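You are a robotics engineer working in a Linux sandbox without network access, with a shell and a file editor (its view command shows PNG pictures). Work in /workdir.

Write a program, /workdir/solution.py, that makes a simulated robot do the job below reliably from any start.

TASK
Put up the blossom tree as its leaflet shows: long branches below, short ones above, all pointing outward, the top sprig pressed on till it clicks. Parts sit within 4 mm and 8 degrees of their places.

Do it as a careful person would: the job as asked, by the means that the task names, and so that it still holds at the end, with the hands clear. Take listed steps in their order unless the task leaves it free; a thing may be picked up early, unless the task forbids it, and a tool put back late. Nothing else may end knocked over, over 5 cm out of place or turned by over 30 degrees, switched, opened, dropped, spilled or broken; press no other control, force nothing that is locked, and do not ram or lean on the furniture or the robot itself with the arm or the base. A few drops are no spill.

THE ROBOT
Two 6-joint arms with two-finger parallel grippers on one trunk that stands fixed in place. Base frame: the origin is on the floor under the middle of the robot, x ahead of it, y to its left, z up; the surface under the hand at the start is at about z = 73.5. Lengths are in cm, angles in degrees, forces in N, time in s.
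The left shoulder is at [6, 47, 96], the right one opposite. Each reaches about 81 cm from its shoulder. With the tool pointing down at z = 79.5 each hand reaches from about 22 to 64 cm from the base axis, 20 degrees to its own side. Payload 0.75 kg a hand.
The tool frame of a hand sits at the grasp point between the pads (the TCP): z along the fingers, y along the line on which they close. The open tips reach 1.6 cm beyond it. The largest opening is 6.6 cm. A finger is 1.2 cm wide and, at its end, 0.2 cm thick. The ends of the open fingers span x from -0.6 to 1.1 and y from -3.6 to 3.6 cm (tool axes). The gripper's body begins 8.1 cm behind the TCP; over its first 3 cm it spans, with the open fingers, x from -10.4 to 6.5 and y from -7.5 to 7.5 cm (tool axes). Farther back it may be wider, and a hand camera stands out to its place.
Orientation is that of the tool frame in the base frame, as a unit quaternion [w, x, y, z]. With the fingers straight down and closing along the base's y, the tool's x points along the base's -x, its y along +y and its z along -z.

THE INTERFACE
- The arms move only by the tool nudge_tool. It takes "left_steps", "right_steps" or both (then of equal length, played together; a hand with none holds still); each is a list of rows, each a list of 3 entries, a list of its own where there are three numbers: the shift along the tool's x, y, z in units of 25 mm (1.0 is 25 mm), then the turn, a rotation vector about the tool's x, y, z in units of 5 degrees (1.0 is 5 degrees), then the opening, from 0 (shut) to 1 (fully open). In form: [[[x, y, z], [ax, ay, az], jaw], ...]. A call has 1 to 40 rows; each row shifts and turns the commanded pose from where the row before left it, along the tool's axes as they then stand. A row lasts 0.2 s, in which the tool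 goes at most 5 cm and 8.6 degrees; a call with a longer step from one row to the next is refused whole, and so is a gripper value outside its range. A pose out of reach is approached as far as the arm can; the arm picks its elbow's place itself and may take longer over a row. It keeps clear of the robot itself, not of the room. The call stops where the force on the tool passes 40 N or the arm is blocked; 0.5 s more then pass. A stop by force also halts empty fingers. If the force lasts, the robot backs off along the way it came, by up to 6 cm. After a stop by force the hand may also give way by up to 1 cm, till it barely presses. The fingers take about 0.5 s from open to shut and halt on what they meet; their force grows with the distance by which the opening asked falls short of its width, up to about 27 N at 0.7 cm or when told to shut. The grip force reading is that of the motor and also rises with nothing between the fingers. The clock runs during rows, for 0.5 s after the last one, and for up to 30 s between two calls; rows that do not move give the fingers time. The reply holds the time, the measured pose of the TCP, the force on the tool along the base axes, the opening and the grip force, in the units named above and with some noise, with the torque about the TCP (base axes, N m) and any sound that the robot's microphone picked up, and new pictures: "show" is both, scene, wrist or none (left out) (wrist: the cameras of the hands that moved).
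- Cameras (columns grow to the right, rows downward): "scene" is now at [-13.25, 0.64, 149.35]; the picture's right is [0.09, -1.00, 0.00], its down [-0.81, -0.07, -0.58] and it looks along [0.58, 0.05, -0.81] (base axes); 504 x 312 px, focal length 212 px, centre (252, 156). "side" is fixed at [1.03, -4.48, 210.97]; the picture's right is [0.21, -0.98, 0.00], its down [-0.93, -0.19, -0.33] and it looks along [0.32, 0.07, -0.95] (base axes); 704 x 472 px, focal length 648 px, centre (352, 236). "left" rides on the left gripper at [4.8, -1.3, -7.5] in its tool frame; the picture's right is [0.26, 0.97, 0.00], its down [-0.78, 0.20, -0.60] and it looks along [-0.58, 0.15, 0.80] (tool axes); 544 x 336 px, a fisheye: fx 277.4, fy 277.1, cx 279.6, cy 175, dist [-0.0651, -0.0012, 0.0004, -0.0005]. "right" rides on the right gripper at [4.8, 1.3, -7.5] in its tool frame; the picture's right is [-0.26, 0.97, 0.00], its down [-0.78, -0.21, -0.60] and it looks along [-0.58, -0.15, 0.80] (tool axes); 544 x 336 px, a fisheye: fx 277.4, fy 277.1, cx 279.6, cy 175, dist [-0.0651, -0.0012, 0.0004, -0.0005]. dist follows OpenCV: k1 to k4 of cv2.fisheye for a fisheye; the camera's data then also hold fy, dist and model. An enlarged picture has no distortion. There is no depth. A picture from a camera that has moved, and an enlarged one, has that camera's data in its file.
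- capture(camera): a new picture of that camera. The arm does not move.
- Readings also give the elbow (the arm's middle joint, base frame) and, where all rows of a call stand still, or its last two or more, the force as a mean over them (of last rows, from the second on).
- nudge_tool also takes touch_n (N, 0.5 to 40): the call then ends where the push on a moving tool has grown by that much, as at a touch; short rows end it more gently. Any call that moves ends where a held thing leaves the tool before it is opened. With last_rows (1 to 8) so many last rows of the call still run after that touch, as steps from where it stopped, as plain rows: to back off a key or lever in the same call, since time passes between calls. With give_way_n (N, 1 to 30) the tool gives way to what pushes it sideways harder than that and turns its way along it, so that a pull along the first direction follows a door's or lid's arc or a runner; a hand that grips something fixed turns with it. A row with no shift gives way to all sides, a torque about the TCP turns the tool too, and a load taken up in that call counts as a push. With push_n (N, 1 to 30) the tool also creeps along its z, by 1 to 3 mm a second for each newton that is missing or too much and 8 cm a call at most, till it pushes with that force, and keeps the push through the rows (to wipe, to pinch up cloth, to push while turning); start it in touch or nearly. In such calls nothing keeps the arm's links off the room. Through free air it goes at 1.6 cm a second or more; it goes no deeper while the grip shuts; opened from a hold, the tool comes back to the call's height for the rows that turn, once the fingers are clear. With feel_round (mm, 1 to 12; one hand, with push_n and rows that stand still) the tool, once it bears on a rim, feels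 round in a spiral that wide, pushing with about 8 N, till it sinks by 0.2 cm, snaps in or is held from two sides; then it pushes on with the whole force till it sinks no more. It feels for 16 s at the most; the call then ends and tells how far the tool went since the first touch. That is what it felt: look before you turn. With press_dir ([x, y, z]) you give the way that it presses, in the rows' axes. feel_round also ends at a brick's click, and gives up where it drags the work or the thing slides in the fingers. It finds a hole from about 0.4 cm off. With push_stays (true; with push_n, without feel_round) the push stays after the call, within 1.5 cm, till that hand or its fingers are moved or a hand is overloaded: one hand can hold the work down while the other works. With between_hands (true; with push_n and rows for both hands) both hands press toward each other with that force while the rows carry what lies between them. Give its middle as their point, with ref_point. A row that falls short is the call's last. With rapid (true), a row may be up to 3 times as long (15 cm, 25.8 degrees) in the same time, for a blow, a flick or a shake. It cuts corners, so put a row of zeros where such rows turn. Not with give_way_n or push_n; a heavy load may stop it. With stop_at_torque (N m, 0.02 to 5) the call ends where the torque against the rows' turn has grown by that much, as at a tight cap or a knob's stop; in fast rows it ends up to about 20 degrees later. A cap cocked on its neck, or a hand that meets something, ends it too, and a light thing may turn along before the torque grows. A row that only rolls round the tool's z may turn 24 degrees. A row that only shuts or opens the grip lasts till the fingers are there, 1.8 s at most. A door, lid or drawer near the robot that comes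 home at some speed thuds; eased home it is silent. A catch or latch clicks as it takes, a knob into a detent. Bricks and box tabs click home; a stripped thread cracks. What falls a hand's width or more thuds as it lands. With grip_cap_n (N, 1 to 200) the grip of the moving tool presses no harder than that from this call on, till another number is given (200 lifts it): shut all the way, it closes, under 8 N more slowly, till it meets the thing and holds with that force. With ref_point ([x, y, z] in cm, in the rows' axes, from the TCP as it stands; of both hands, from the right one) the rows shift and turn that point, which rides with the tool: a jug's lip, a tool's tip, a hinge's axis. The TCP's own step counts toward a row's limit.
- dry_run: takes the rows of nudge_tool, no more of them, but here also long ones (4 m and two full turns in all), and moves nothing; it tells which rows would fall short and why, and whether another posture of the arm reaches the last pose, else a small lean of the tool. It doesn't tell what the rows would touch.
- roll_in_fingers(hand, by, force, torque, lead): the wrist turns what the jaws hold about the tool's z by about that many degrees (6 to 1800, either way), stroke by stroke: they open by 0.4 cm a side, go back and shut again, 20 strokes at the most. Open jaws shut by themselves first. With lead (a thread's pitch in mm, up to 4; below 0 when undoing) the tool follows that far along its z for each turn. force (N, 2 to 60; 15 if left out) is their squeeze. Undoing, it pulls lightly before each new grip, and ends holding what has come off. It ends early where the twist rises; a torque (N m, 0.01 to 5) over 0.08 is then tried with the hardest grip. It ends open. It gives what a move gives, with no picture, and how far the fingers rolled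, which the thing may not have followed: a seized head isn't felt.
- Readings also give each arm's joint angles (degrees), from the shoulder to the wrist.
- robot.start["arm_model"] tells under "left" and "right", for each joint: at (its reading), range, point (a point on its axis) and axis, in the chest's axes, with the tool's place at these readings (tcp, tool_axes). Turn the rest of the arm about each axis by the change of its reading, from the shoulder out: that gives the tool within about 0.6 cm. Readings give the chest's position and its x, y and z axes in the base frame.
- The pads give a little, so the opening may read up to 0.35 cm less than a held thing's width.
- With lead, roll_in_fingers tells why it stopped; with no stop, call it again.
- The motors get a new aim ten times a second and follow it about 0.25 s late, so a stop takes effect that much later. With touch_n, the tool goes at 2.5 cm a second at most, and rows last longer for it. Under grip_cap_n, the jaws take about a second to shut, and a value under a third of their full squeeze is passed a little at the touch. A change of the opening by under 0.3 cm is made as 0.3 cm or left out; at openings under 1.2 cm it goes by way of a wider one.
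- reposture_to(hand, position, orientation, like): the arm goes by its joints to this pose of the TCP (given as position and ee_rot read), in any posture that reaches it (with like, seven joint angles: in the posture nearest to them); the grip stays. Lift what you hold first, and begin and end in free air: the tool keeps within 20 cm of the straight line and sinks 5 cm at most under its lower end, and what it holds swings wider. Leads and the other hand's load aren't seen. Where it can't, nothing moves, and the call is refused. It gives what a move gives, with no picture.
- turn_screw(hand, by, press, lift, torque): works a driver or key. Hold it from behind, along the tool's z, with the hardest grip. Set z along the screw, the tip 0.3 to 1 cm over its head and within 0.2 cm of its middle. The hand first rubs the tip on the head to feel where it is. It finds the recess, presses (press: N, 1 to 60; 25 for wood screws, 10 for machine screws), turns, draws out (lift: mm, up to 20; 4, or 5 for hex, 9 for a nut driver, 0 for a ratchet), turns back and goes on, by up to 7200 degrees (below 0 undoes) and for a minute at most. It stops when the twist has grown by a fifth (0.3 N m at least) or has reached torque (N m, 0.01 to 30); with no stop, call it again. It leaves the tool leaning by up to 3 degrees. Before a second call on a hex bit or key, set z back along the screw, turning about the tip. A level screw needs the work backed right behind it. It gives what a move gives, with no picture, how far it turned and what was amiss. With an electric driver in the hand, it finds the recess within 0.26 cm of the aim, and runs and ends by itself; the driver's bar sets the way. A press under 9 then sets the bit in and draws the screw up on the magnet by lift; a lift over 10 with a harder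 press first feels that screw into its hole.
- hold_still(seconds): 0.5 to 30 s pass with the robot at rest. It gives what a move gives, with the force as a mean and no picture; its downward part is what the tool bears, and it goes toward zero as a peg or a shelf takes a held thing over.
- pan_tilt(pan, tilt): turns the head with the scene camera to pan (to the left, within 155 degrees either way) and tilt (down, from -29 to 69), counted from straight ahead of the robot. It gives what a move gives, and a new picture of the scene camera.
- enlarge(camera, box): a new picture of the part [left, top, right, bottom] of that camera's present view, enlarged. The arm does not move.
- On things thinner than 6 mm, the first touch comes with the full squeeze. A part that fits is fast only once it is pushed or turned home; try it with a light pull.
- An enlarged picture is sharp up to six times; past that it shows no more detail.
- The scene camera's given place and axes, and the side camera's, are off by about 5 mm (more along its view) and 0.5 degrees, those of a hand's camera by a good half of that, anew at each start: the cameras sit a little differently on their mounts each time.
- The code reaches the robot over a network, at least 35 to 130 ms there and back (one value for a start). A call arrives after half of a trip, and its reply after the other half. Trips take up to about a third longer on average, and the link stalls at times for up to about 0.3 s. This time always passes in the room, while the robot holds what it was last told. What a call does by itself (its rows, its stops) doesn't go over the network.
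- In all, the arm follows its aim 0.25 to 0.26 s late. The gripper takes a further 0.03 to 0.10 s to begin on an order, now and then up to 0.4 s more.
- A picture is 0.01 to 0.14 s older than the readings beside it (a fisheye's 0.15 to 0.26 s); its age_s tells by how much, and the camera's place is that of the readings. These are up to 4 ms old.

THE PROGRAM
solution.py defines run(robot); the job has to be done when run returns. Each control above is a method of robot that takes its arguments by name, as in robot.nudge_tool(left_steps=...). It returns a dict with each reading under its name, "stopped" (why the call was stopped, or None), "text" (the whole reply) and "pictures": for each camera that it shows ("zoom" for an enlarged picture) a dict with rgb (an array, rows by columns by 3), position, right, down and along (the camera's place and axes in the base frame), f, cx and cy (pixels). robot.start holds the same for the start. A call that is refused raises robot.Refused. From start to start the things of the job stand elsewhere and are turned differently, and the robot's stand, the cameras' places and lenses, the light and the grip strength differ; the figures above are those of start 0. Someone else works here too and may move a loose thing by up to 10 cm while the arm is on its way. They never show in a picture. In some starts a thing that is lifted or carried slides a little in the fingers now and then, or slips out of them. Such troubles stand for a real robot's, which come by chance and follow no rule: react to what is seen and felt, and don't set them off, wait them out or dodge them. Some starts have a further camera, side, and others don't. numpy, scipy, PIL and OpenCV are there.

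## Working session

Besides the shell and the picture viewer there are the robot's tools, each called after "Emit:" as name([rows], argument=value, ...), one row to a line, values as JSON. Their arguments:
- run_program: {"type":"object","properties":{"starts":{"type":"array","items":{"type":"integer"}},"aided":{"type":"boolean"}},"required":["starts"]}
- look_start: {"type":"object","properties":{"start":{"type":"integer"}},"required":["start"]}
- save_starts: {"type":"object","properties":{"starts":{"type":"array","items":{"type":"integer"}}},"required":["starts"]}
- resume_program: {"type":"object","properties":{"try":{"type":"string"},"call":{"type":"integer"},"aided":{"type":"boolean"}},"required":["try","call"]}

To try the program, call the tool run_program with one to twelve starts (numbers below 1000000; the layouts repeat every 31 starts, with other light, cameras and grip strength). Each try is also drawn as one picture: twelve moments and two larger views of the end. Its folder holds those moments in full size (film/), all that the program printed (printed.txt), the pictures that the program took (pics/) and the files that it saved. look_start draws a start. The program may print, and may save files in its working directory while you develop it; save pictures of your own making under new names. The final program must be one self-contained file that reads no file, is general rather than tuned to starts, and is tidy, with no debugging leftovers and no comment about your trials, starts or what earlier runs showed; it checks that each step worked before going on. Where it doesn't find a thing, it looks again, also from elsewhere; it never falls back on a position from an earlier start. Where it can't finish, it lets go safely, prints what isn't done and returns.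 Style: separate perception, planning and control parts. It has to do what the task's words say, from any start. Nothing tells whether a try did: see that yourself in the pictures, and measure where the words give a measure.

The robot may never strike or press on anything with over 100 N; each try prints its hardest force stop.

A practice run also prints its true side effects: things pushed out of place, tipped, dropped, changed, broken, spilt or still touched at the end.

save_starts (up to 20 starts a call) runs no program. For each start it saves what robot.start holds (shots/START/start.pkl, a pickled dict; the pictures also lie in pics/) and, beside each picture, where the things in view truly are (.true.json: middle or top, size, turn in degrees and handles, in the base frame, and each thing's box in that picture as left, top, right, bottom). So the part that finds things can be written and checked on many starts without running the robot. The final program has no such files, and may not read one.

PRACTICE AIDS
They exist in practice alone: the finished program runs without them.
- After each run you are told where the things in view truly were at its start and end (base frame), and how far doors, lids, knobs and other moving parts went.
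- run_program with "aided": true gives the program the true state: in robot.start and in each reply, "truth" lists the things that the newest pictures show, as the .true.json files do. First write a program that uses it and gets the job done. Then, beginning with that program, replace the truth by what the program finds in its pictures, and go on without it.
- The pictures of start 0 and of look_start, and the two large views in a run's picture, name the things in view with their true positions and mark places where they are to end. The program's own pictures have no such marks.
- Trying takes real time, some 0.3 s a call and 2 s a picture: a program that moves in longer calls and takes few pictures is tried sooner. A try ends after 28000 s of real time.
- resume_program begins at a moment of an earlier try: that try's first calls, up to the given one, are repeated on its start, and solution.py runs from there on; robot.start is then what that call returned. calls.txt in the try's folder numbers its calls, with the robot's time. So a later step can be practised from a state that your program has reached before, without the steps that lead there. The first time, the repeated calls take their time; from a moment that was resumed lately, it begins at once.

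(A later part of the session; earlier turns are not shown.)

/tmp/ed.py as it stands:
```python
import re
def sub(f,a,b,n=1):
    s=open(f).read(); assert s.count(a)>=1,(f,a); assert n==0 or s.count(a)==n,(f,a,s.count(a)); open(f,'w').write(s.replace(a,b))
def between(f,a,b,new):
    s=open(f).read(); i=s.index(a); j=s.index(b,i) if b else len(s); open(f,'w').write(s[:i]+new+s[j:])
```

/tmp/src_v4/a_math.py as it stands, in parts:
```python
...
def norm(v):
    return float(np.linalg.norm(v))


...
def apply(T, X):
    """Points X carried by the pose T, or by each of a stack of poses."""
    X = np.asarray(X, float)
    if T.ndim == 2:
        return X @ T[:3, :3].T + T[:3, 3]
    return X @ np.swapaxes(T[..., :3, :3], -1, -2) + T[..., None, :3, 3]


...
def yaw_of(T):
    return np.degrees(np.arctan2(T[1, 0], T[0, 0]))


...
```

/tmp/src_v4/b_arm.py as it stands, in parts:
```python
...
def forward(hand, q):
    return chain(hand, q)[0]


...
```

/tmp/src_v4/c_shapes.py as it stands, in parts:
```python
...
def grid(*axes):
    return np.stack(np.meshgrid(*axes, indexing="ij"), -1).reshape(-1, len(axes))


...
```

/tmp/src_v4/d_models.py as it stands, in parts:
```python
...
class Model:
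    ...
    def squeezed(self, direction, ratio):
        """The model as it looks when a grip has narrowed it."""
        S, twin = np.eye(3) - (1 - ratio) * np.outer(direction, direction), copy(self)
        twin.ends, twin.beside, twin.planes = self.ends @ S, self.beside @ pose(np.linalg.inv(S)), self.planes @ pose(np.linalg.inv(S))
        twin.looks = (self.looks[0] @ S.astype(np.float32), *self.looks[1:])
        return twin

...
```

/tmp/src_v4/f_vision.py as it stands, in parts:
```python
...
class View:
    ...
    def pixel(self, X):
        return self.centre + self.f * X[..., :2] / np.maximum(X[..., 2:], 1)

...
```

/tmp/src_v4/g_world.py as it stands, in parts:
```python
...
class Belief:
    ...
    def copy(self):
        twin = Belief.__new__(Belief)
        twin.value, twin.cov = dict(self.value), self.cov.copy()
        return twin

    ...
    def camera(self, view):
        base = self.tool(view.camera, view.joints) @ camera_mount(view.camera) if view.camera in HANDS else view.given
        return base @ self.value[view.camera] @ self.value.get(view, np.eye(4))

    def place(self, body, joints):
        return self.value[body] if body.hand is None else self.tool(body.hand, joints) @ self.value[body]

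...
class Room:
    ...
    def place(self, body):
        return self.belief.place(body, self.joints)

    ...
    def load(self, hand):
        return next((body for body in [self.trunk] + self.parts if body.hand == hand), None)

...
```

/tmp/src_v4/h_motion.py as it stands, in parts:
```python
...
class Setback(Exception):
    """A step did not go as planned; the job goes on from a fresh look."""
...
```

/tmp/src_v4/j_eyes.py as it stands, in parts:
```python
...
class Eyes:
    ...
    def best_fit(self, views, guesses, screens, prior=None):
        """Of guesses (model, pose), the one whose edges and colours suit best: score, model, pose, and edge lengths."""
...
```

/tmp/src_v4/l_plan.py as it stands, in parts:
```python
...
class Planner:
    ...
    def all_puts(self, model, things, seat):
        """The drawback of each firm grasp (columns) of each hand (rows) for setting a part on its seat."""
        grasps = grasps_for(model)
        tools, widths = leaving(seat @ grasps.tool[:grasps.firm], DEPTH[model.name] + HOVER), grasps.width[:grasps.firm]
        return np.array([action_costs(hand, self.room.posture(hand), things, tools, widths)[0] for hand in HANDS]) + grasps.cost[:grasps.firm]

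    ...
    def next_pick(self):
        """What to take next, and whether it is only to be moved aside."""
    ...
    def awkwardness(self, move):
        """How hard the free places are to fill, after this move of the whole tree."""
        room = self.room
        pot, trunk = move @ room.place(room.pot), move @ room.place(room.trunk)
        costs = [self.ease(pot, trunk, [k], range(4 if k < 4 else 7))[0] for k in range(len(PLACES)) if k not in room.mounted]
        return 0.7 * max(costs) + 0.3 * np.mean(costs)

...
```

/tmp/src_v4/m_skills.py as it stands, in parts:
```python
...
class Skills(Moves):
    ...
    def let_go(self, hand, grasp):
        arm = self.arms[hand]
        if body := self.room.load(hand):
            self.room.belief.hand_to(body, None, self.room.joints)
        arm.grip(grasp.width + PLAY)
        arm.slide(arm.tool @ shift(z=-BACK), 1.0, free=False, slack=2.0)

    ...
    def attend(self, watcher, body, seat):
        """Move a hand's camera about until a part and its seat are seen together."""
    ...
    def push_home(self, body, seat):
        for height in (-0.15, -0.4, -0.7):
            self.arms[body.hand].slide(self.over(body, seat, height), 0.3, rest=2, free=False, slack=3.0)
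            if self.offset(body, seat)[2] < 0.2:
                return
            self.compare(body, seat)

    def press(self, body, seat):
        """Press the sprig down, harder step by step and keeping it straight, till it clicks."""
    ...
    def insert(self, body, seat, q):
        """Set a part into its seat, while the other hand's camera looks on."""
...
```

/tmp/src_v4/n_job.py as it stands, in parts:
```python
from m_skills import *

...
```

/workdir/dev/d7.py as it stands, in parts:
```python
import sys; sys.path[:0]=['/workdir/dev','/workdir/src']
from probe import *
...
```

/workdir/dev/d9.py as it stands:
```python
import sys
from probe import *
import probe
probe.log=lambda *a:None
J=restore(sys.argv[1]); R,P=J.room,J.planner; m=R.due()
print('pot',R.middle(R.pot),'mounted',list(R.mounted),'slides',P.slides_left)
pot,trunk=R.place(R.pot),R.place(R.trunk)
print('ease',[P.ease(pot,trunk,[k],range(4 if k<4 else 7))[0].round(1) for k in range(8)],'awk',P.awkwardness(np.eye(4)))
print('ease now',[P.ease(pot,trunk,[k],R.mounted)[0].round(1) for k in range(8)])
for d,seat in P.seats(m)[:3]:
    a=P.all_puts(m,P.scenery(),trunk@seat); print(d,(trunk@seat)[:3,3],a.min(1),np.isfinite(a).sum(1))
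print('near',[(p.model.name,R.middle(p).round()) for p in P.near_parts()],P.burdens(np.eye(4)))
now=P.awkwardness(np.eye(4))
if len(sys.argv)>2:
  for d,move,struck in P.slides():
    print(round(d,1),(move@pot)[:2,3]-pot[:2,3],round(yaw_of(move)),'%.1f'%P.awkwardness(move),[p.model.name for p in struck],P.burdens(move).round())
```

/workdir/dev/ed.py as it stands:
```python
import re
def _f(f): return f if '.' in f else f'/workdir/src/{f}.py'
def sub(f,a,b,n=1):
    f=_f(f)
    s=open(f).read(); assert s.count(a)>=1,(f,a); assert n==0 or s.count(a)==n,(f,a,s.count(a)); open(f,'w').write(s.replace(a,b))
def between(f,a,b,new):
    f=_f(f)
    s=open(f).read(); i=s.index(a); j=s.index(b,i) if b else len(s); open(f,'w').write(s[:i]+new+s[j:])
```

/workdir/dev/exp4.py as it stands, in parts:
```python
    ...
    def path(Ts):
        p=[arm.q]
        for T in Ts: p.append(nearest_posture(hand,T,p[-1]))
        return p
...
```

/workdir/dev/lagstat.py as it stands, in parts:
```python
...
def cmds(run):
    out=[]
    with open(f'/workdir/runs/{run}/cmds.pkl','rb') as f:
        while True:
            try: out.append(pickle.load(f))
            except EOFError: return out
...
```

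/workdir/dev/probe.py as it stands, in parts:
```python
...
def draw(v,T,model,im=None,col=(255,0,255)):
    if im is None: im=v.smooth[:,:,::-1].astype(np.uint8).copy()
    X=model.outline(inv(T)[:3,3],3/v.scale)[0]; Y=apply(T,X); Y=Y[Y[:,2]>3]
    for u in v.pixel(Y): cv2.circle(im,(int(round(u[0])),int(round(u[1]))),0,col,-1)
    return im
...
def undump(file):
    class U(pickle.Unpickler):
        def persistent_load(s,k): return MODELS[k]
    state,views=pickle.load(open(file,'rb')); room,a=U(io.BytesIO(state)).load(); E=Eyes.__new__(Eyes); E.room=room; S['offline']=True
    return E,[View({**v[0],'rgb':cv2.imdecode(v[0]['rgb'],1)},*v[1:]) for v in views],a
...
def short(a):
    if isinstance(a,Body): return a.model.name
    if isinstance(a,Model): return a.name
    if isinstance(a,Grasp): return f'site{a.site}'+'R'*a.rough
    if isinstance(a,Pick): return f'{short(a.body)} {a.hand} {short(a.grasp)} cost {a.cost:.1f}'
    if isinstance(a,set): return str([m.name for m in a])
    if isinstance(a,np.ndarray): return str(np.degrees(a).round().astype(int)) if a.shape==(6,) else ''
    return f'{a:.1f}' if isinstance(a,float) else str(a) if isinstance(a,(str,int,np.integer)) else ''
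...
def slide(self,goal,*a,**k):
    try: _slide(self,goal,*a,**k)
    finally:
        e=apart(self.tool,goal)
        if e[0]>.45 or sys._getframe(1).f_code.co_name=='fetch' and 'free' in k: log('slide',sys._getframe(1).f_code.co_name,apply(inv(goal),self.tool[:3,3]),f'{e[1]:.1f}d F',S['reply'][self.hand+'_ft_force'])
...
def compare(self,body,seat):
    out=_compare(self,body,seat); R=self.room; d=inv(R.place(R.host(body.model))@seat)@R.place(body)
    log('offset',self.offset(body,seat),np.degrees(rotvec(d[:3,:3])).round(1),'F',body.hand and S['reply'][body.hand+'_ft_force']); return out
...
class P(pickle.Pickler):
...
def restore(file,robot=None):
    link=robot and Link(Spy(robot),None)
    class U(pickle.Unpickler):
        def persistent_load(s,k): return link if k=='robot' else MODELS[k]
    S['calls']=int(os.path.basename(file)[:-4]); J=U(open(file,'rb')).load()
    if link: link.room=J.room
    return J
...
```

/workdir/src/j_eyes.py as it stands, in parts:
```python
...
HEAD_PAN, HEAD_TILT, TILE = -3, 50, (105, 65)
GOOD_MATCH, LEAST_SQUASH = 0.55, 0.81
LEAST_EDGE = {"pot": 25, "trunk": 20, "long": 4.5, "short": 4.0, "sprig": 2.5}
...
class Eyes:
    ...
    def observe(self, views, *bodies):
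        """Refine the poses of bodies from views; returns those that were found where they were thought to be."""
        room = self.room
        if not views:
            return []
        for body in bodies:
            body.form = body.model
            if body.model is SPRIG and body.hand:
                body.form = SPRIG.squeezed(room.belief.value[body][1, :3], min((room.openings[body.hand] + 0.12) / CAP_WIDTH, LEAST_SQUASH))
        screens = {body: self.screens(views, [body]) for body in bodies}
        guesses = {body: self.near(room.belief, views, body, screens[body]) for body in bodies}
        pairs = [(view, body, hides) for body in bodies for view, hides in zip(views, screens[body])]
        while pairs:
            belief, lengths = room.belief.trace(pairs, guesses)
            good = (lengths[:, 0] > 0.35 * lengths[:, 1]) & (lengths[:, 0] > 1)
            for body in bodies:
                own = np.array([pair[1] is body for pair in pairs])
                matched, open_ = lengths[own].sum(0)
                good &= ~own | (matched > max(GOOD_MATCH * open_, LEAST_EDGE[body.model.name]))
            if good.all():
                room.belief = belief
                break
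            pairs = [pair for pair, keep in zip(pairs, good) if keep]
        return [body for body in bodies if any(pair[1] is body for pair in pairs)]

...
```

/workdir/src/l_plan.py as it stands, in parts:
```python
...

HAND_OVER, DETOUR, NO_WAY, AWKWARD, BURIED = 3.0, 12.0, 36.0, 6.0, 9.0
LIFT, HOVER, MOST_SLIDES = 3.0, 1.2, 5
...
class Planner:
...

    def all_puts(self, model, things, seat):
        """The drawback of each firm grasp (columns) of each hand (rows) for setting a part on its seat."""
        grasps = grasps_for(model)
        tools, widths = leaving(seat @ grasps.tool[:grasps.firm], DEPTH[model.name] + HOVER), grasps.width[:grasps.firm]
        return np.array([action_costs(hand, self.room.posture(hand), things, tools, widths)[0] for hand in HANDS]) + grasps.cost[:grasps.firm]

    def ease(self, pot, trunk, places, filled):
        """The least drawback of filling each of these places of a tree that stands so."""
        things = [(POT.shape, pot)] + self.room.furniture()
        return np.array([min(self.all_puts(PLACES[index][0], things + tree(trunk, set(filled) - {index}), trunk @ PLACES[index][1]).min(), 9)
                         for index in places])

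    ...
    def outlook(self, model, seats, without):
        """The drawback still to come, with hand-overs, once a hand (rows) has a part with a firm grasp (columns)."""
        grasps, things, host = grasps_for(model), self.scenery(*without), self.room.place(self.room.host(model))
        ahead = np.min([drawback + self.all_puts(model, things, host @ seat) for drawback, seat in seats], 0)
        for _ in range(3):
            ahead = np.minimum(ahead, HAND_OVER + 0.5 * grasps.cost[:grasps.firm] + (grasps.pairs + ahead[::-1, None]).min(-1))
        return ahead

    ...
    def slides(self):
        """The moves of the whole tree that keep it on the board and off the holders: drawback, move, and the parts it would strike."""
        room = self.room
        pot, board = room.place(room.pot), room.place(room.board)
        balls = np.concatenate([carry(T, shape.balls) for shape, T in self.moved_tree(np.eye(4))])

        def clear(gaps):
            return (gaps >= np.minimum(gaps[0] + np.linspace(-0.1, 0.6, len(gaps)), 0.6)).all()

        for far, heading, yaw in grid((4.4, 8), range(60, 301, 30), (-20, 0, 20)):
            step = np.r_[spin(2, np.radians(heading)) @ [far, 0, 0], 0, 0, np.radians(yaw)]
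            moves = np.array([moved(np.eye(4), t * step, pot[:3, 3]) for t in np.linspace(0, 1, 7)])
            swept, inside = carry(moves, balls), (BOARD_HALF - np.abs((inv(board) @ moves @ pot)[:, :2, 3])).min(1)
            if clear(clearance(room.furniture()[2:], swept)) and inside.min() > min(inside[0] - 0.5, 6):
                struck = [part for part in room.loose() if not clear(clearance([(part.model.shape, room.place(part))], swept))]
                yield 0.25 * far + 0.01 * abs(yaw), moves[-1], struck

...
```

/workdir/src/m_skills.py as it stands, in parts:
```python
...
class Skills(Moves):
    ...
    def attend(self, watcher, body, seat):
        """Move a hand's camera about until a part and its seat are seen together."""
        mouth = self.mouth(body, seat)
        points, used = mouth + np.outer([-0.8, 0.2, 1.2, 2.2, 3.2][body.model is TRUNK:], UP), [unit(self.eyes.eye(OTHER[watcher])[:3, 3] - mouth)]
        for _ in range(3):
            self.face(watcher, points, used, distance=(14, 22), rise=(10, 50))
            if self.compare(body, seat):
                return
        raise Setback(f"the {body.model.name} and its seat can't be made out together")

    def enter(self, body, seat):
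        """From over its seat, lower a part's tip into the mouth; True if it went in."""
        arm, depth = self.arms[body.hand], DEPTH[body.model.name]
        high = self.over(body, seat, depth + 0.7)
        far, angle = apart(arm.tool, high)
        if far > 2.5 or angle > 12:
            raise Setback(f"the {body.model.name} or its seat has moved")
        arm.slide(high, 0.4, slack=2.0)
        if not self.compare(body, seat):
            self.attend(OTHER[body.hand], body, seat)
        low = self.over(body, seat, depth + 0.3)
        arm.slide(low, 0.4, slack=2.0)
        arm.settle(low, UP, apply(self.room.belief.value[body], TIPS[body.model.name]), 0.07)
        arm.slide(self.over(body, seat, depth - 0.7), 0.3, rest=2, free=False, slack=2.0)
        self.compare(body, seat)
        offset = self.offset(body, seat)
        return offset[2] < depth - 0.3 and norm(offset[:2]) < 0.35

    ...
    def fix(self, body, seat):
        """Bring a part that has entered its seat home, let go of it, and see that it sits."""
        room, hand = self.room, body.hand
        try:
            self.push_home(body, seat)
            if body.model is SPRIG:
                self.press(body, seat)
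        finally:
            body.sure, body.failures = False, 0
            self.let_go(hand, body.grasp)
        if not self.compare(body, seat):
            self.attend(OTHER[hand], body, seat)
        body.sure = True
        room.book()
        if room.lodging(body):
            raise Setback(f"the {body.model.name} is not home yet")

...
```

View /tmp/m1.jpg

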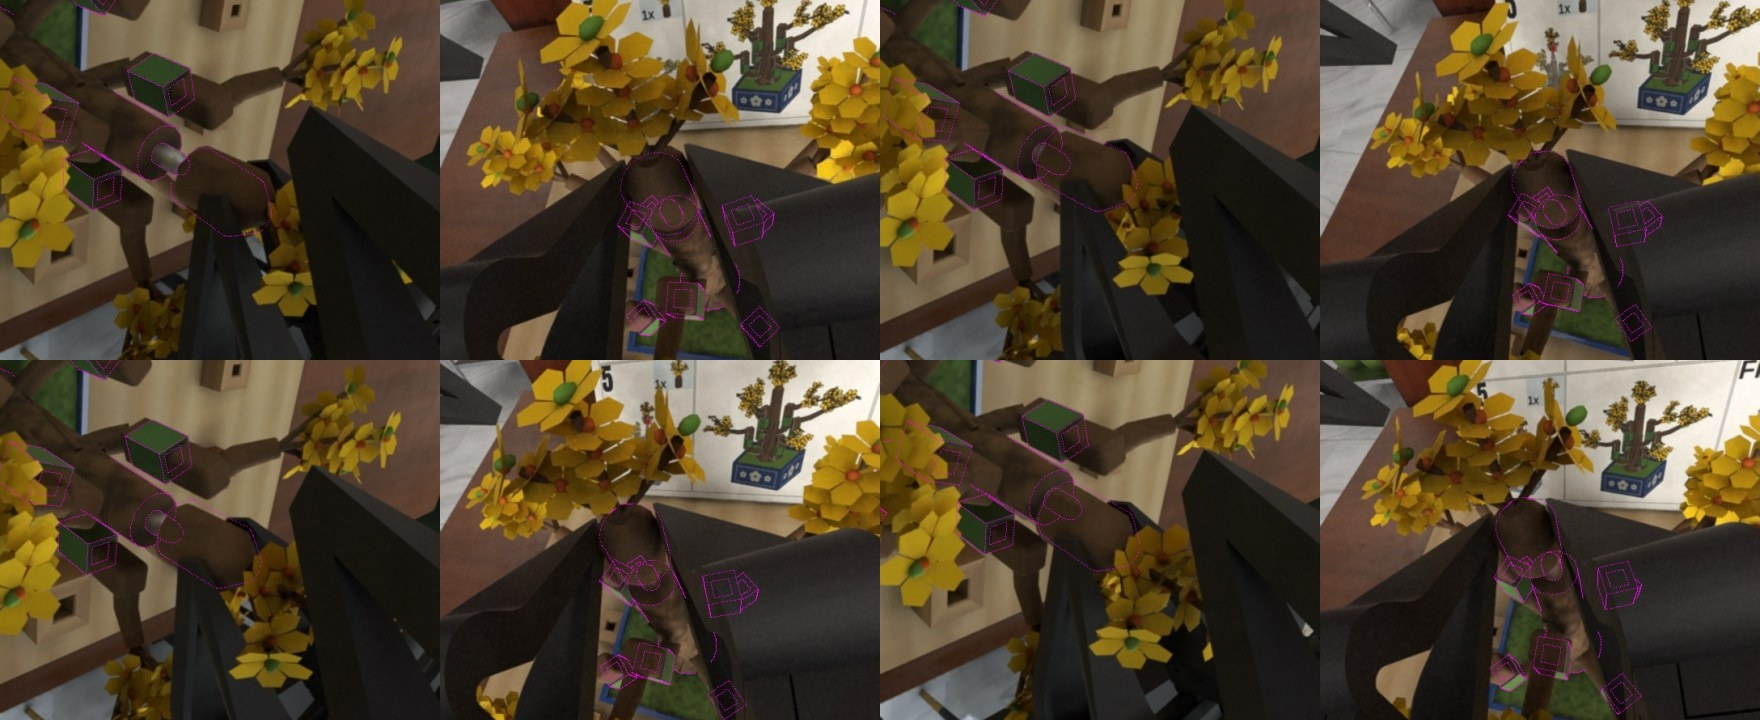

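```bash
cd /workdir && cat > /tmp/c.py <<'EOF'
from probe import *
import pickle,sys
f=open(sys.argv[1]+'/cmds.pkl','rb'); C=[]
while True:
    try: C.append(pickle.load(f))
    except EOFError: break
for c in C:
    if int(sys.argv[2])<=c['call']<=int(sys.argv[3]):
        h=c['hand']; print(c['call'],h[0],c['by'],'aim',forward(h,c['aims'][-1])[:3,3],'read',forward(h,c['read'])[:3,3],'d',np.degrees(c['aims'][-1]-c['read']).round(1),'mv',np.degrees(c['read']-c['read0']).round(1),'F',c['force'])
EOF
dev/py /tmp/c.py runs/026_start12 762 800
```

```text
762 l follow aim [ 49.56   7.17 104.47] read [ 49.45   7.6  102.95] d [ 0.3 -0.4 -1.6  0.2  0.1  0.4] mv [  27.1   58.3  -40.3   52.5  -27.2 -166.3] F [-8.2, 4.0, -1.4]
766 r follow aim [48.55 -0.58 98.12] read [48.21 -0.49 95.75] d [-0.3 -1.9 -0.3 -0.9 -0.1  0.7] mv [-1.2 -2.2  6.4 -7.7 -7.7  7. ] F [4.4, 8.8, -1.6]
770 l follow aim [ 53.58   8.3  100.65] read [53.55  8.86 99.31] d [ 0.4 -0.4 -1.4  0.1  0.1  0.2] mv [  1.2   6.   -9.9 -19.7  -0.7  -2.7] F [-6.3, 3.7, -1.1]
774 r follow aim [48.88 -0.55 98.03] read [48.64 -0.42 95.76] d [-0.3 -2.  -0.1 -0.2 -0.3 -0.6] mv [ -3.   -2.2   3.1   2.1 -10.3  -4.3] F [5.2, 8.2, -2.9]
775 r settle aim [48.89 -0.55 96.7 ] read [48.42 -0.38 96.1 ] d [-0.4 -0.2 -0.3 -0.7 -0.2  0.1] mv [ 0.1 -0.6  0.3  0.3 -0.2 -1. ] F [0.8, 1.1, 2.4]
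776 r settle aim [49.02 -0.6  96.51] read [48.77 -0.57 95.74] d [-0.2 -0.5 -0.2 -0.7 -0.1  0.3] mv [-0.4  0.5 -0.2 -0.1  0.   0. ] F [-1.2, -1.1, 0.9]
777 r settle aim [48.91 -0.51 96.57] read [48.55 -0.44 95.99] d [-0.3 -0.2 -0.4 -0.3  0.  -0. ] mv [ 0.2 -0.3  0.2 -0.4 -0.1  0.4] F [0.8, 0.5, 2.1]
778 r settle aim [48.94 -0.51 96.46] read [48.58 -0.51 95.82] d [-0.3 -0.2 -0.6 -0.3 -0.1 -0.2] mv [-0.   0.1 -0.   0.2  0.2  0. ] F [0.6, 0.3, 3.3]
779 r follow aim [48.81 -0.31 95.48] read [48.69 -0.47 95.16] d [-0.1 -0.  -0.3 -0.4 -0.3  0.2] mv [ 0.   0.8  0.2 -2.4 -0.2  2.5] F [-1.9, -2.7, 5.6]
783 r follow aim [48.41 -0.14 94.79] read [48.46  0.01 95.65] d [-0.   0.6  0.3  0.3 -0.  -0.2] mv [  1.3   0.4   1.1 -11.5   1.9   9.8] F [-0.4, 0.8, 10.4]
787 r follow aim [48.22  0.57 95.04] read [48.43  0.25 95.89] d [ 0.3  0.9 -0.4  0.7 -0.1 -0.9] mv [ 1.5  1.5 -2.1 -0.8  5.2  1.1] F [-5.1, -8.2, 12.5]
791 r follow aim [48.15  0.84 94.74] read [48.47  0.46 95.26] d [ 0.4  0.5 -0.2  0.5 -0.3 -0.2] mv [ 0.8  1.9 -1.9  0.5  3.1 -1.9] F [-3.2, -6.6, 8.4]
795 r follow aim [48.28 -0.69 95.87] read [48.03 -0.13 95.38] d [-0.4 -0.8  0.2  1.2  0.3 -0.9] mv [-0.7 -2.2  1.6  5.4 -2.5 -4.8] F [5.3, 7.1, 2.7]
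796 r follow aim [48.39 -0.6  93.99] read [48.15 -0.11 95.34] d [-0.5  1.   0.1  1.2  0.1 -0.1] mv [ 0.3  0.7 -0.7 -0.7  1.4  0.3] F [-1.2, -0.2, 12.4]
797 r grip aim [48.39 -0.6  93.99] read [48.16 -0.1  95.34] d [-0.5  0.9  0.2  1.2 -0.  -0.1] mv [ 0.   0.1 -0.1  0.   0.1  0. ] F [-1.0, -1.0, 12.4]
798 r follow aim [48.24 -1.15 93.63] read [48.06 -0.2  95.31] d [-0.7  0.6  1.1  1.4 -0.1  0. ] mv [-0.  -0.3  0.5 -0.2 -0.2  0.8] F [4.2, 9.1, 12.2]
799 r grip aim [48.24 -1.15 93.63] read [48.03 -0.21 95.31] d [-0.7  0.6  1.1  1.1 -0.1  0. ] mv [ 0.  -0.   0.   0.3  0.   0. ] F [2.4, 5.0, 12.1]
800 r follow aim [48.36 -1.08 91.6 ] read [48.17 -0.21 94.39] d [-0.7  1.9  0.6  1.8 -0.  -0.2] mv [-0.1  1.   0.  -0.8 -0.2  0.6] F [-0.9, -0.6, 16.2]
```

```bash
cd /workdir && cat > dev/d8.py <<'EOF'
import sys,glob
from probe import *
import probe
rows=[]
for f in sys.argv[1:]:
    E,views,bodies=undump(f); R=E.room; b=[b for b in bodies if b.model is SPRIG][0]
    print(f,R.openings[b.hand],[v.camera for v in views],'axis in tool',R.belief.value[b][:3,2],'pad pt',apply(R.belief.value[b],[0,0,1.45]))
    screens=E.screens(views,[b]); fits={}
    for r in (.7,.8,.9,1):
        form=SPRIG.squeezed(R.belief.value[b][1,:3],r)
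        fits[r]=fit=E.best_fit(views,[(form,R.place(b))],screens,lambda T:[0])
        print(r,round(fit[0],2),fit[3])
    for v in views[:2]:
        C=inv(R.belief.camera(v)); u=v.pixel(apply(C@R.place(b),[[0,0,1.2]]))[0].astype(int); h=int(2.6*v.scale)
        raw=(255*np.clip(v.args[0]['rgb'][:,:,::-1]/150.,0,1)**.6).astype(np.uint8)
        ims=[raw]+[draw(v,C@fits[r][2],fits[r][1],raw.copy()) for r in (.8,1)]
        rows.append(np.hstack([cv2.resize(cv2.getRectSubPix(i,(2*h,2*h),tuple(map(float,u))),(400,400)) for i in ims]))
cv2.imwrite('/tmp/m1.jpg',np.vstack(rows))
EOF
dev/py dev/d8.py runs/026_start12/dump/0769_lost.pkl; for s in 9 11 14 15 34 39; do echo start $s; grep -A60 "insert sprig" runs/026_start$s/log.txt | grep -E "obs|press|heard|shut" | cut -c1-120 | head -12; done
```

```text
runs/026_start12/dump/0769_lost.pkl 2.02 ['left', 'right', 'scene'] axis in tool [ 0.88 -0.04 -0.47] pad pt [-0.16 -0.15  1.15]
0.7 4.04 [3.14 5.14]
0.8 3.76 [3.07 4.94]
0.9 3.66 [3.69 5.28]
1 4.12 [4.84 5.23]
start 9
[509 937s]  obs l:sp 4/7 r:sp 5/7 s:sp 0/1 l:tr 25/29 r:tr 28/39 s:tr 2/2 -> sprig 0.20cm 0.3d  trunk 0.06cm 0.2d 
[513 940s]   obs l:sp 5/8 r:sp 5/7 s:sp 0/1 l:tr 25/29 r:tr 25/37 s:tr 0/0 -> sprig 0.06cm 0.3d  trunk 0.02cm 0.1d 
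[522 951s]   obs l:sp 4/8 r:sp 4/7 s:sp 0/1 l:tr 20/25 r:tr 22/34 s:tr 0/0 -> sprig 0.02cm 1.1d  trunk 0.02cm 0.1d 
[524 955s]   press -5.0 F [-0.2, -0.1, 2.9] [50.42  4.57 94.29]
[525 956s]   !! nudge_tool None heard: snap
[525 956s]   press -9.0 F [0.3, -3.4, 11.5] [50.43  4.58 94.21]
[526 958s]   press -2.0 F [6.1, 10.0, 2.4] [50.39  4.55 94.22]
[531 961s]   obs l:tr 21/26 r:tr 40/55 s:tr 0/0 -> trunk 0.03cm 0.3d 
[531 961s]   obs l:sp 8/8 r:sp 10/11 s:sp 3/3 -> sprig 0.02cm 0.3d 
[544 976s]  obs s:po 86/93 -> pot 0.02cm 0.0d 
[544 976s]  obs s:tr 72/102 -> trunk 0.02cm 0.2d 
start 11
[535 987s]  obs l:sp 3/11 r:sp 3/6 s:sp 4/7 l:tr 47/58 r:tr 29/44 s:tr 35/46 -> sprig LOST trunk 0.05cm 0.1d 
[535 987s]  obs l:sp 5/10 r:sp 5/7 s:sp 3/7 l:tr 47/58 r:tr 29/44 s:tr 35/46 -> sprig 0.69cm 12.1d  trunk 0.05cm 0.1d 
[536 991s]  shut right 2.0 13.6
[549 1009s]  obs s:po 39/49 -> pot 0.07cm 0.2d 
[549 1009s]  obs s:tr 41/60 -> trunk 0.05cm 0.1d 
[551 1009s]  obs r:sp 2/8 s:sp 5/10 -> sprig LOST
[551 1009s]  obs r:sp 3/7 s:sp 7/10 -> sprig 0.45cm 7.9d 
[557 1031s]  obs l:sp 6/6 r:sp 3/6 s:sp 0/0 l:tr 41/47 r:tr 25/39 s:tr 11/14 -> sprig 0.23cm 1.5d  trunk 0.02cm 0.2d 
[561 1034s]   obs l:sp 6/6 r:sp 3/5 s:sp 0/0 l:tr 41/47 r:tr 24/36 s:tr 2/3 -> sprig 0.04cm 1.1d  trunk 0.02cm 0.0d 
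[570 1045s]   obs l:sp 6/7 r:sp 3/6 s:sp 0/0 l:tr 35/42 r:tr 19/31 s:tr 1/1 -> sprig 0.01cm 0.6d  trunk 0.02cm 0.0d 
[574 1048s]   obs l:sp 6/6 r:sp 2/6 s:sp 0/0 l:tr 35/42 r:tr 20/30 s:tr 1/1 -> sprig 0.03cm 0.2d  trunk 0.02cm 0.2d 
[576 1052s]   !! nudge_tool None heard: snap
start 14
[750 1408s]  obs l:sp 7/8 r:sp 6/8 s:sp 2/2 l:tr 11/41 r:tr 39/48 s:tr 37/51 -> sprig 0.22cm 1.3d  trunk 0.06cm 0.1d 
[754 1410s]   obs l:sp 7/9 r:sp 5/8 s:sp 2/2 l:tr 12/48 r:tr 38/48 s:tr 36/49 -> sprig 0.10cm 1.5d  trunk 0.02cm 0.0d 
[763 1421s]   obs l:sp 6/8 r:sp 5/8 s:sp 1/2 l:tr 12/44 r:tr 34/46 s:tr 33/47 -> sprig 0.06cm 1.1d  trunk 0.05cm 0.5d 
[767 1424s]   obs l:sp 7/9 r:sp 6/8 s:sp 1/2 l:tr 14/44 r:tr 37/46 s:tr 35/49 -> sprig 0.03cm 1.4d  trunk 0.06cm 0.4d 
[776 1434s]   obs l:sp 7/9 r:sp 5/7 s:sp 1/1 l:tr 13/45 r:tr 31/42 s:tr 27/37 -> sprig 0.01cm 0.7d  trunk 0.05cm 0.5d 
[780 1437s]   obs l:sp 8/9 r:sp 5/7 s:sp 1/1 l:tr 14/46 r:tr 32/41 s:tr 24/33 -> sprig 0.05cm 0.7d  trunk 0.03cm 0.4d 
[782 1441s]   press -5.0 F [4.9, -2.7, 1.6] [50.5   7.17 94.55]
[783 1442s]   !! nudge_tool None heard: snap
[783 1442s]   press -9.0 F [-2.5, 0.5, 10.5] [50.45  7.13 94.4 ]
[784 1444s]   press -2.0 F [1.2, -1.9, 1.9] [50.43  7.11 94.4 ]
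[789 1447s]   obs l:tr 16/54 r:tr 32/43 s:tr 33/49 -> trunk LOST
[789 1447s]   obs l:tr 15/54 r:tr 31/43 s:tr 32/49 -> trunk LOST
start 15
[489 914s]  obs l:sp 5/7 r:sp 3/9 s:sp 2/2 l:tr 40/53 r:tr 36/53 s:tr 0/1 -> sprig 0.04cm 0.9d  trunk 0.02cm 0.2d 
[493 916s]   obs l:sp 6/8 r:sp 4/10 s:sp 2/4 l:tr 41/54 r:tr 31/48 s:tr 1/2 -> sprig 0.15cm 4.6d  trunk 0.02cm 0.1d 
[502 928s]   obs l:sp 7/8 r:sp 5/9 s:sp 2/4 l:tr 34/49 r:tr 31/48 s:tr 2/3 -> sprig 0.05cm 1.8d  trunk 0.04cm 0.1d 
[506 930s]   obs l:sp 7/9 r:sp 4/9 s:sp 2/3 l:tr 35/51 r:tr 30/47 s:tr 2/5 -> sprig 0.02cm 0.7d  trunk 0.05cm 0.2d 
[508 934s]   press -5.0 F [1.5, 3.0, 2.4] [49.96  1.06 93.93]
[509 936s]   !! nudge_tool None heard: snap
[509 936s]   press -9.0 F [-0.7, -2.3, 11.7] [49.96  1.04 93.71]
[510 937s]   press -2.0 F [0.5, 0.8, 2.1] [49.95  1.03 93.72]
[515 941s]   obs l:tr 35/51 r:tr 29/38 s:tr 33/46 -> trunk 0.02cm 0.3d 
[515 941s]   obs l:sp 6/8 r:sp 10/11 s:sp 10/12 -> sprig 0.02cm 0.1d 
[524 955s]  obs s:po 78/94 -> pot 0.03cm 0.1d 
[524 955s]  obs s:tr 64/99 -> trunk 0.02cm 0.1d 
start 34
[463 852s]  obs l:sp 6/8 r:sp 4/7 s:sp 0/0 l:tr 17/22 r:tr 25/40 s:tr 0/0 -> sprig 0.15cm 2.2d  trunk 0.06cm 0.2d 
[467 855s]   obs l:sp 5/8 r:sp 3/7 s:sp 0/0 l:tr 19/23 r:tr 24/42 s:tr 0/0 -> sprig LOST trunk 0.02cm 0.1d 
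[467 855s]   obs l:sp 5/9 r:sp 4/7 s:sp 0/0 l:tr 19/23 r:tr 24/42 s:tr 0/0 -> sprig 0.21cm 7.1d  trunk 0.03cm 0.2d 
[474 864s]   obs l:sp 4/6 r:sp 4/7 s:sp 0/0 l:tr 18/21 r:tr 21/35 s:tr 0/0 -> sprig 0.11cm 2.8d  trunk 0.03cm 0.6d 
[478 866s]   obs l:sp 4/6 r:sp 5/7 s:sp 0/0 l:tr 15/18 r:tr 22/36 s:tr 0/0 -> sprig 0.06cm 2.0d  trunk 0.04cm 2.2d 
[482 869s]   obs l:sp 5/8 r:sp 5/7 s:sp 0/0 l:tr 16/20 r:tr 27/37 s:tr 0/0 -> sprig 0.06cm 0.8d  trunk 0.07cm 2.6d 
[484 873s]   press -5.0 F [-0.4, -2.0, 6.0] [46.65  2.4  94.37]
[485 874s]   press -9.0 F [-0.9, -2.1, 12.0] [46.68  2.46 94.37]
[486 876s]   shut right 2.04 13.1
[487 878s]   !! nudge_tool None heard: snap
[487 878s]   press -13.0 F [-0.2, 1.7, 20.8] [46.67  2.43 94.26]
[488 879s]   press -2.0 F [2.5, 7.8, 2.2] [46.65  2.35 94.23]
start 39
[454 776s]  obs l:sp 5/7 r:sp 5/11 s:sp 2/4 l:tr 47/65 r:tr 26/35 s:tr 12/17 -> sprig 0.04cm 0.5d  trunk 0.01cm 0.2d 
[458 778s]   obs l:sp 4/5 r:sp 5/11 s:sp 2/4 l:tr 46/65 r:tr 27/36 s:tr 12/17 -> sprig LOST trunk 0.01cm 0.0d 
[458 778s]   obs l:sp 4/6 r:sp 5/11 s:sp 2/4 l:tr 46/65 r:tr 27/35 s:tr 12/17 -> sprig LOST trunk 0.01cm 0.0d 
[462 782s]   obs l:sp 5/6 r:sp 6/11 s:sp 2/5 l:tr 43/51 r:tr 28/36 s:tr 13/18 -> sprig 0.07cm 2.6d  trunk 0.01cm 0.1d 
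[469 790s]   obs l:sp 5/7 r:sp 5/12 s:sp 2/5 l:tr 35/46 r:tr 25/35 s:tr 11/16 -> sprig LOST trunk 0.04cm 0.3d 
[469 790s]   obs l:sp 4/7 r:sp 7/12 s:sp 2/6 l:tr 35/45 r:tr 25/35 s:tr 11/16 -> sprig LOST trunk 0.04cm 0.3d 
[471 795s]   !! nudge_tool None heard: snap
[471 795s]   press -5.0 F [4.0, 6.1, 3.0] [47.63  0.92 93.9 ]
[472 796s]   press -2.0 F [-0.2, 0.6, 1.6] [47.6   0.91 93.91]
[477 799s]   obs l:tr 38/49 r:tr 30/40 s:tr 20/29 -> trunk 0.05cm 0.5d 
[477 799s]   obs l:sp 7/8 r:sp 9/11 s:sp 9/11 -> sprig 0.03cm 0.3d 
[486 811s]  obs s:po 68/78 -> pot 0.02cm 0.1d 
```

View /tmp/m1.jpg

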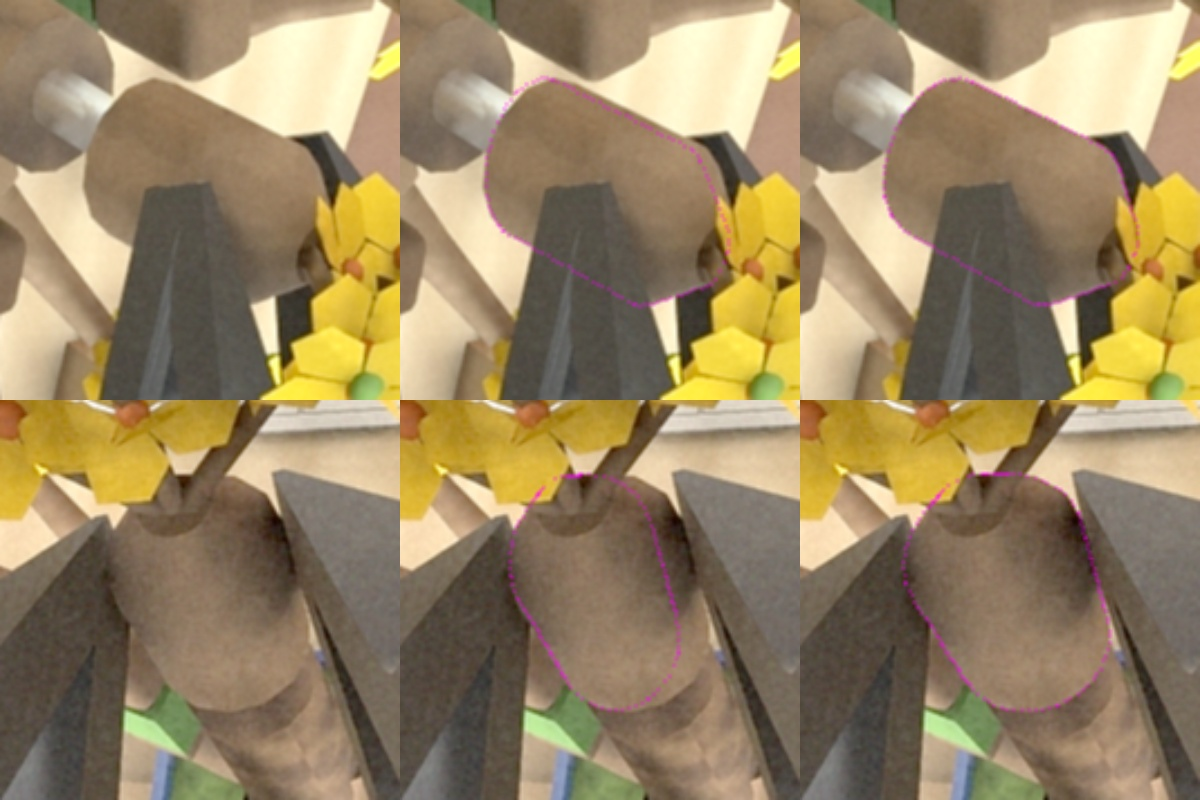

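```bash
cd /workdir && cat > /tmp/d.py <<'EOF'
import sys,glob
from probe import *
for f in sorted(glob.glob('/workdir/runs/02[56]_start*/dump/*lost.pkl')):
    E,views,bodies=undump(f); R=E.room; bs=[b for b in bodies if b.model is SPRIG and b.hand and not b.grasp.rough]
    if not bs: continue
    b=bs[0]; screens=E.screens(views,[b]); out=[]
    for r in (.7,.8,.87,.94,1):
        fit=E.best_fit(views,[(SPRIG.squeezed(R.belief.value[b][1,:3],r),R.place(b))],screens,lambda T:[0]); out.append(fit[3][0]/fit[3][1])
    print(f[14:26],f[-13:-9],R.openings[b.hand],np.array(out))
EOF
dev/py /tmp/d.py; grep -h -A400 "pick_up sprig" runs/026_start{9,11,14,15,34,39}/log.txt | grep shut | tr '\n' ' '
```

```text
025_start8/d 0629 1.89 [0.5  0.58 0.59 0.68 0.68]
025_start8/d 0633 1.89 [0.52 0.51 0.55 0.63 0.67]
025_start8/d 0637 1.89 [0.43 0.51 0.53 0.64 0.65]
025_start8/d 0671 1.86 [0.51 0.54 0.64 0.57 0.51]
025_start8/d 0675 1.86 [0.43 0.4  0.42 0.42 0.42]
025_start8/d 0679 1.86 [0.48 0.41 0.55 0.52 0.5 ]
025_start8/d 0683 1.86 [0.42 0.43 0.56 0.35 0.48]
026_start11/ 0535 2.0 [0.41 0.43 0.58 0.71 0.85]
026_start11/ 0551 2.0 [0.44 0.47 0.5  0.57 0.54]
026_start12/ 0769 2.02 [0.61 0.62 0.7  0.81 0.93]
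026_start34/ 0467 2.04 [0.61 0.56 0.62 0.67 0.81]
026_start39/ 0458 2.01 [0.42 0.53 0.58 0.71 0.78]
026_start39/ 0469 2.01 [0.51 0.51 0.53 0.74 0.8 ]
[463 824s]  shut right 1.61 9.4 [482 874s]  shut right 1.65 9.6 [501 920s]  shut right 1.65 9.8 [105 223s]  shut right 1.65 10.4 [125 273s]  shut right 0.94 16.5 [131 302s]   shut right 0.91 26.8 [162 347s]  shut left 0.95 13.7 [168 376s]   shut left 0.91 27.3 [199 418s]  shut left 1.18 27.0 [210 447s]  shut right 0.97 26.8 [243 491s]  shut left 1.34 10.4 [249 498s]   shut left 1.29 27.2 [258 514s]  shut right 0.69 27.2 [273 541s]  shut left 1.04 27.0 [320 598s]  shut right 0.69 26.8 [333 632s]  shut left 1.0 26.8 [366 682s]  shut right 0.69 27.3 [377 705s]  shut left 1.29 26.9 [391 736s]  shut right 1.4 26.7 [428 790s]  shut right 0.7 26.6 [440 819s]  shut left 1.29 26.7 [454 848s]  shut right 0.94 26.9 [488 897s]  shut right 1.66 10.4 [506 928s]  shut right 1.66 9.8 [527 975s]  shut right 1.65 10.0 [536 991s]  shut right 2.0 13.6 [702 1307s]  shut right 1.69 9.8 [722 1352s]  shut left 1.69 10.0 [741 1394s]  shut left 1.66 10.2 [458 853s]  shut right 1.64 9.8 [480 892s]  shut right 1.64 10.0 [433 770s]  shut right 1.66 10.4 [454 830s]  shut right 1.66 9.6 [486 876s]   shut right 2.04 13.1 [444 754s]  shut right 1.65 9.4 
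```

```bash
cd /workdir && ls runs/026_start12/ck | sort -n | tail -28 | head -5;  awk -F'[][ ]' '$2>=819 && $2<=850' runs/026_start12/log.txt | cut -c1-170 | head -20; dev/py dev/d9.py runs/026_start12/ck/$(ls runs/026_start12/ck | sort -n | tail -12 | head -1) 1 | cut -c1-150 | head -50
```

```text
741.pkl
747.pkl
759.pkl
812.pkl
834.pkl
[819 1431s]  SETBACK the fingers missed the sprig
[819 1431s] stand_clear
[819 1431s]  retreat left
[819 1431s]  retreat right
[819 1431s]  park right
[820 1437s]  park left
[821 1442s] survey
[834 1444s]  obs s:po 86/94 -> pot 0.02cm 0.1d 
[834 1444s]  obs s:tr 78/101 -> trunk 0.07cm 0.3d 
[834 1444s]  parts  sure 0 of 0
[834 1444s] ---- step sprig cpu 237
[834 1444s] search ['sprig']
[836 1450s]  parts sp[64 -2]/93? lo[55 19]/29? sure 0 of 2
[836 1450s]  inspect sprig
[840 1464s]   parts sp[64 -1]/92 sure 1 of 2
[840 1464s]  inspect long
[844 1474s]   parts  sure 1 of 1
[844 1474s] ---- step sprig cpu 244
[844 1474s] seats [0. 0. 0. 0.]
[844 1474s] SETBACK no sprig can be got at
pot [48.87  0.77 77.14] mounted [2, 0, 3, 1, 5, 6, 4] slides 5
ease [np.float64(0.4), np.float64(1.1), np.float64(1.0), np.float64(0.7), np.float64(1.9), np.float64(0.6), np.float64(1.8), np.float64(0.8)] awk 0.77
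ease now [np.float64(1.7), np.float64(1.9), np.float64(2.3), np.float64(1.6), np.float64(1.9), np.float64(0.6), np.float64(1.8), np.float64(0.8)]
0.0 [48.81  0.74 92.27] [0.78 0.78] [4 8]
0.0 [48.81  0.74 92.27] [0.99 0.85] [5 5]
0.0 [48.81  0.74 92.27] [inf inf] [0 0]
near [('sprig', array([64., -1., 75.]))] [36.]
1.3 [-3.81 -2.2 ] -20 0.7 [] [36.]
1.1 [-3.81 -2.2 ] 0 0.7 [] [36.]
1.3 [-3.81 -2.2 ] 20 0.7 [] [36.]
1.3 [-2.2  -3.81] -20 0.8 [] [36.]
1.1 [-2.2  -3.81] 0 0.7 [] [36.]
1.3 [-2.2  -3.81] 20 0.7 [] [36.]
1.3 [ 0.  -4.4] -20 0.8 [] [36.]
1.1 [ 0.  -4.4] 0 0.7 [] [36.]
1.3 [ 0.  -4.4] 20 0.7 [] [36.]
1.3 [ 2.2  -3.81] -20 0.8 [] [36.]
1.1 [ 2.2  -3.81] 0 0.8 [] [36.]
1.3 [ 2.2  -3.81] 20 0.7 [] [36.]
2.0 [-6.93 -4.  ] 0 0.7 [] [36.]
2.2 [-4.   -6.93] -20 0.8 [] [36.]
2.0 [-4.   -6.93] 0 0.7 [] [36.]
2.2 [-4.   -6.93] 20 0.7 [] [36.]
2.2 [ 0. -8.] -20 0.8 [] [36.]
2.0 [ 0. -8.] 0 0.7 [] [36.]
2.2 [ 0. -8.] 20 0.7 [] [36.]
2.2 [ 4.   -6.93] -20 0.8 [] [36.]
2.0 [ 4.   -6.93] 0 0.7 [] [36.]
2.2 [ 4.   -6.93] 20 0.7 [] [36.]
```

```bash
cd /workdir && cat > /tmp/e2.py <<'EOF'
import sys; sys.path.insert(0,'/workdir/dev')
from ed import *
sub('j_eyes','GOOD_MATCH, LEAST_SQUASH = 0.55, 0.81','GOOD_MATCH = 0.55')
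sub('j_eyes','min((room.openings[body.hand] + 0.12) / CAP_WIDTH, LEAST_SQUASH))','min((room.openings[body.hand] + 0.1) / CAP_WIDTH, 1))')
sub('m_skills','''        self.compare(body, seat)
        offset = self.offset(body, seat)
        return offset[2] < depth - 0.3 and norm(offset[:2]) < 0.35
''','''        self.compare(body, seat)
        return self.inside(body, seat, 0.3, 0.35)

    def inside(self, body, seat, deep, wide):
        """Whether a part's tip is that deep under the mouth of its seat, and within that distance of its axis."""
        offset = self.offset(body, seat)
        return offset[2] < DEPTH[body.model.name] - deep and norm(offset[:2]) < wide
''')
between('m_skills','''        try:
            self.push_home(body, seat)''','''        if not self.compare(body, seat):
            self.attend(OTHER[hand], body, seat)''','''        try:
            self.push_home(body, seat)
            if body.model is SPRIG and self.inside(body, seat, 0.6, 0.4):
                self.press(body, seat)
        finally:
            if self.inside(body, seat, 0.6, 0.8):
                body.sure, body.failures = False, 0
                self.let_go(hand, body.grasp)
        if body.hand:
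            raise Setback(f"the {body.model.name} does not go down")
''')
sub('l_plan','''trunk @ PLACES[index][1]).min(), 9)
''','''trunk @ PLACES[index][1]).min(), BLOCKED)
''')
sub('l_plan','HAND_OVER, DETOUR, NO_WAY, AWKWARD, BURIED = 3.0, 12.0, 36.0, 6.0, 9.0','HAND_OVER, DETOUR, NO_WAY, AWKWARD, BLOCKED, BURIED = 3.0, 12.0, 36.0, 6.0, 15.0, 9.0')
sub('l_plan','grid((4.4, 8), range(60, 301, 30), (-20, 0, 20))','grid((4.4, 8, 12, 16), range(60, 301, 30), (-20, 0, 20))')
sub('l_plan','for t in np.linspace(0, 1, 7)])','for t in np.linspace(0, 1, int(3 + far / 2))])')
sub('l_plan','''    def all_puts(self, model, things, seat):''','''    def all_puts(self, model, things, seat, slack=0.0):''')
sub('l_plan','''things, tools, widths)[0] for hand in HANDS]) + grasps.cost[:grasps.firm]''','''things, tools, widths, slack)[0] for hand in HANDS]) + grasps.cost[:grasps.firm]''')
sub('l_plan','''        ahead = np.min([drawback + self.all_puts(model, things, host @ seat) for drawback, seat in seats], 0)
''','''        for slack in (0.0, 0.7):
            ahead = np.min([drawback + self.all_puts(model, things, host @ seat, slack) for drawback, seat in seats], 0)
            if np.isfinite(ahead).any():
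                break
''')
EOF
dev/py /tmp/e2.py; cat > /tmp/d.py <<'EOF'
import sys,time
from probe import *
import probe
probe.log=lambda *a:None
for f in sys.argv[1:]:
    J=restore(f); R,P=J.room,J.planner; t=time.time(); pick,aside=P.next_pick(); pot=R.place(R.pot)
    print(f,short(pick),aside,(P.slide@pot-pot)[:2,3],round(yaw_of(P.slide)),P.awkwardness(np.eye(4)),P.awkwardness(P.slide),round(time.time()-t))
EOF
dev/py /tmp/d.py runs/026_start16/ck/{103,262}.pkl runs/026_start12/ck/844.pkl
```

```text
runs/026_start16/ck/103.pkl long left site0 cost 4.8 False [0. 0.] 0 11.418014555683248 11.418014555683248 16
runs/026_start16/ck/262.pkl short right site1 cost 24.3 True [-13.86   8.  ] 0 11.844131595542892 1.0579032699350606 6
runs/026_start12/ck/844.pkl  None  cost inf False [0. 0.] 0 0.5405981875230557 0.5405981875230557 2
```

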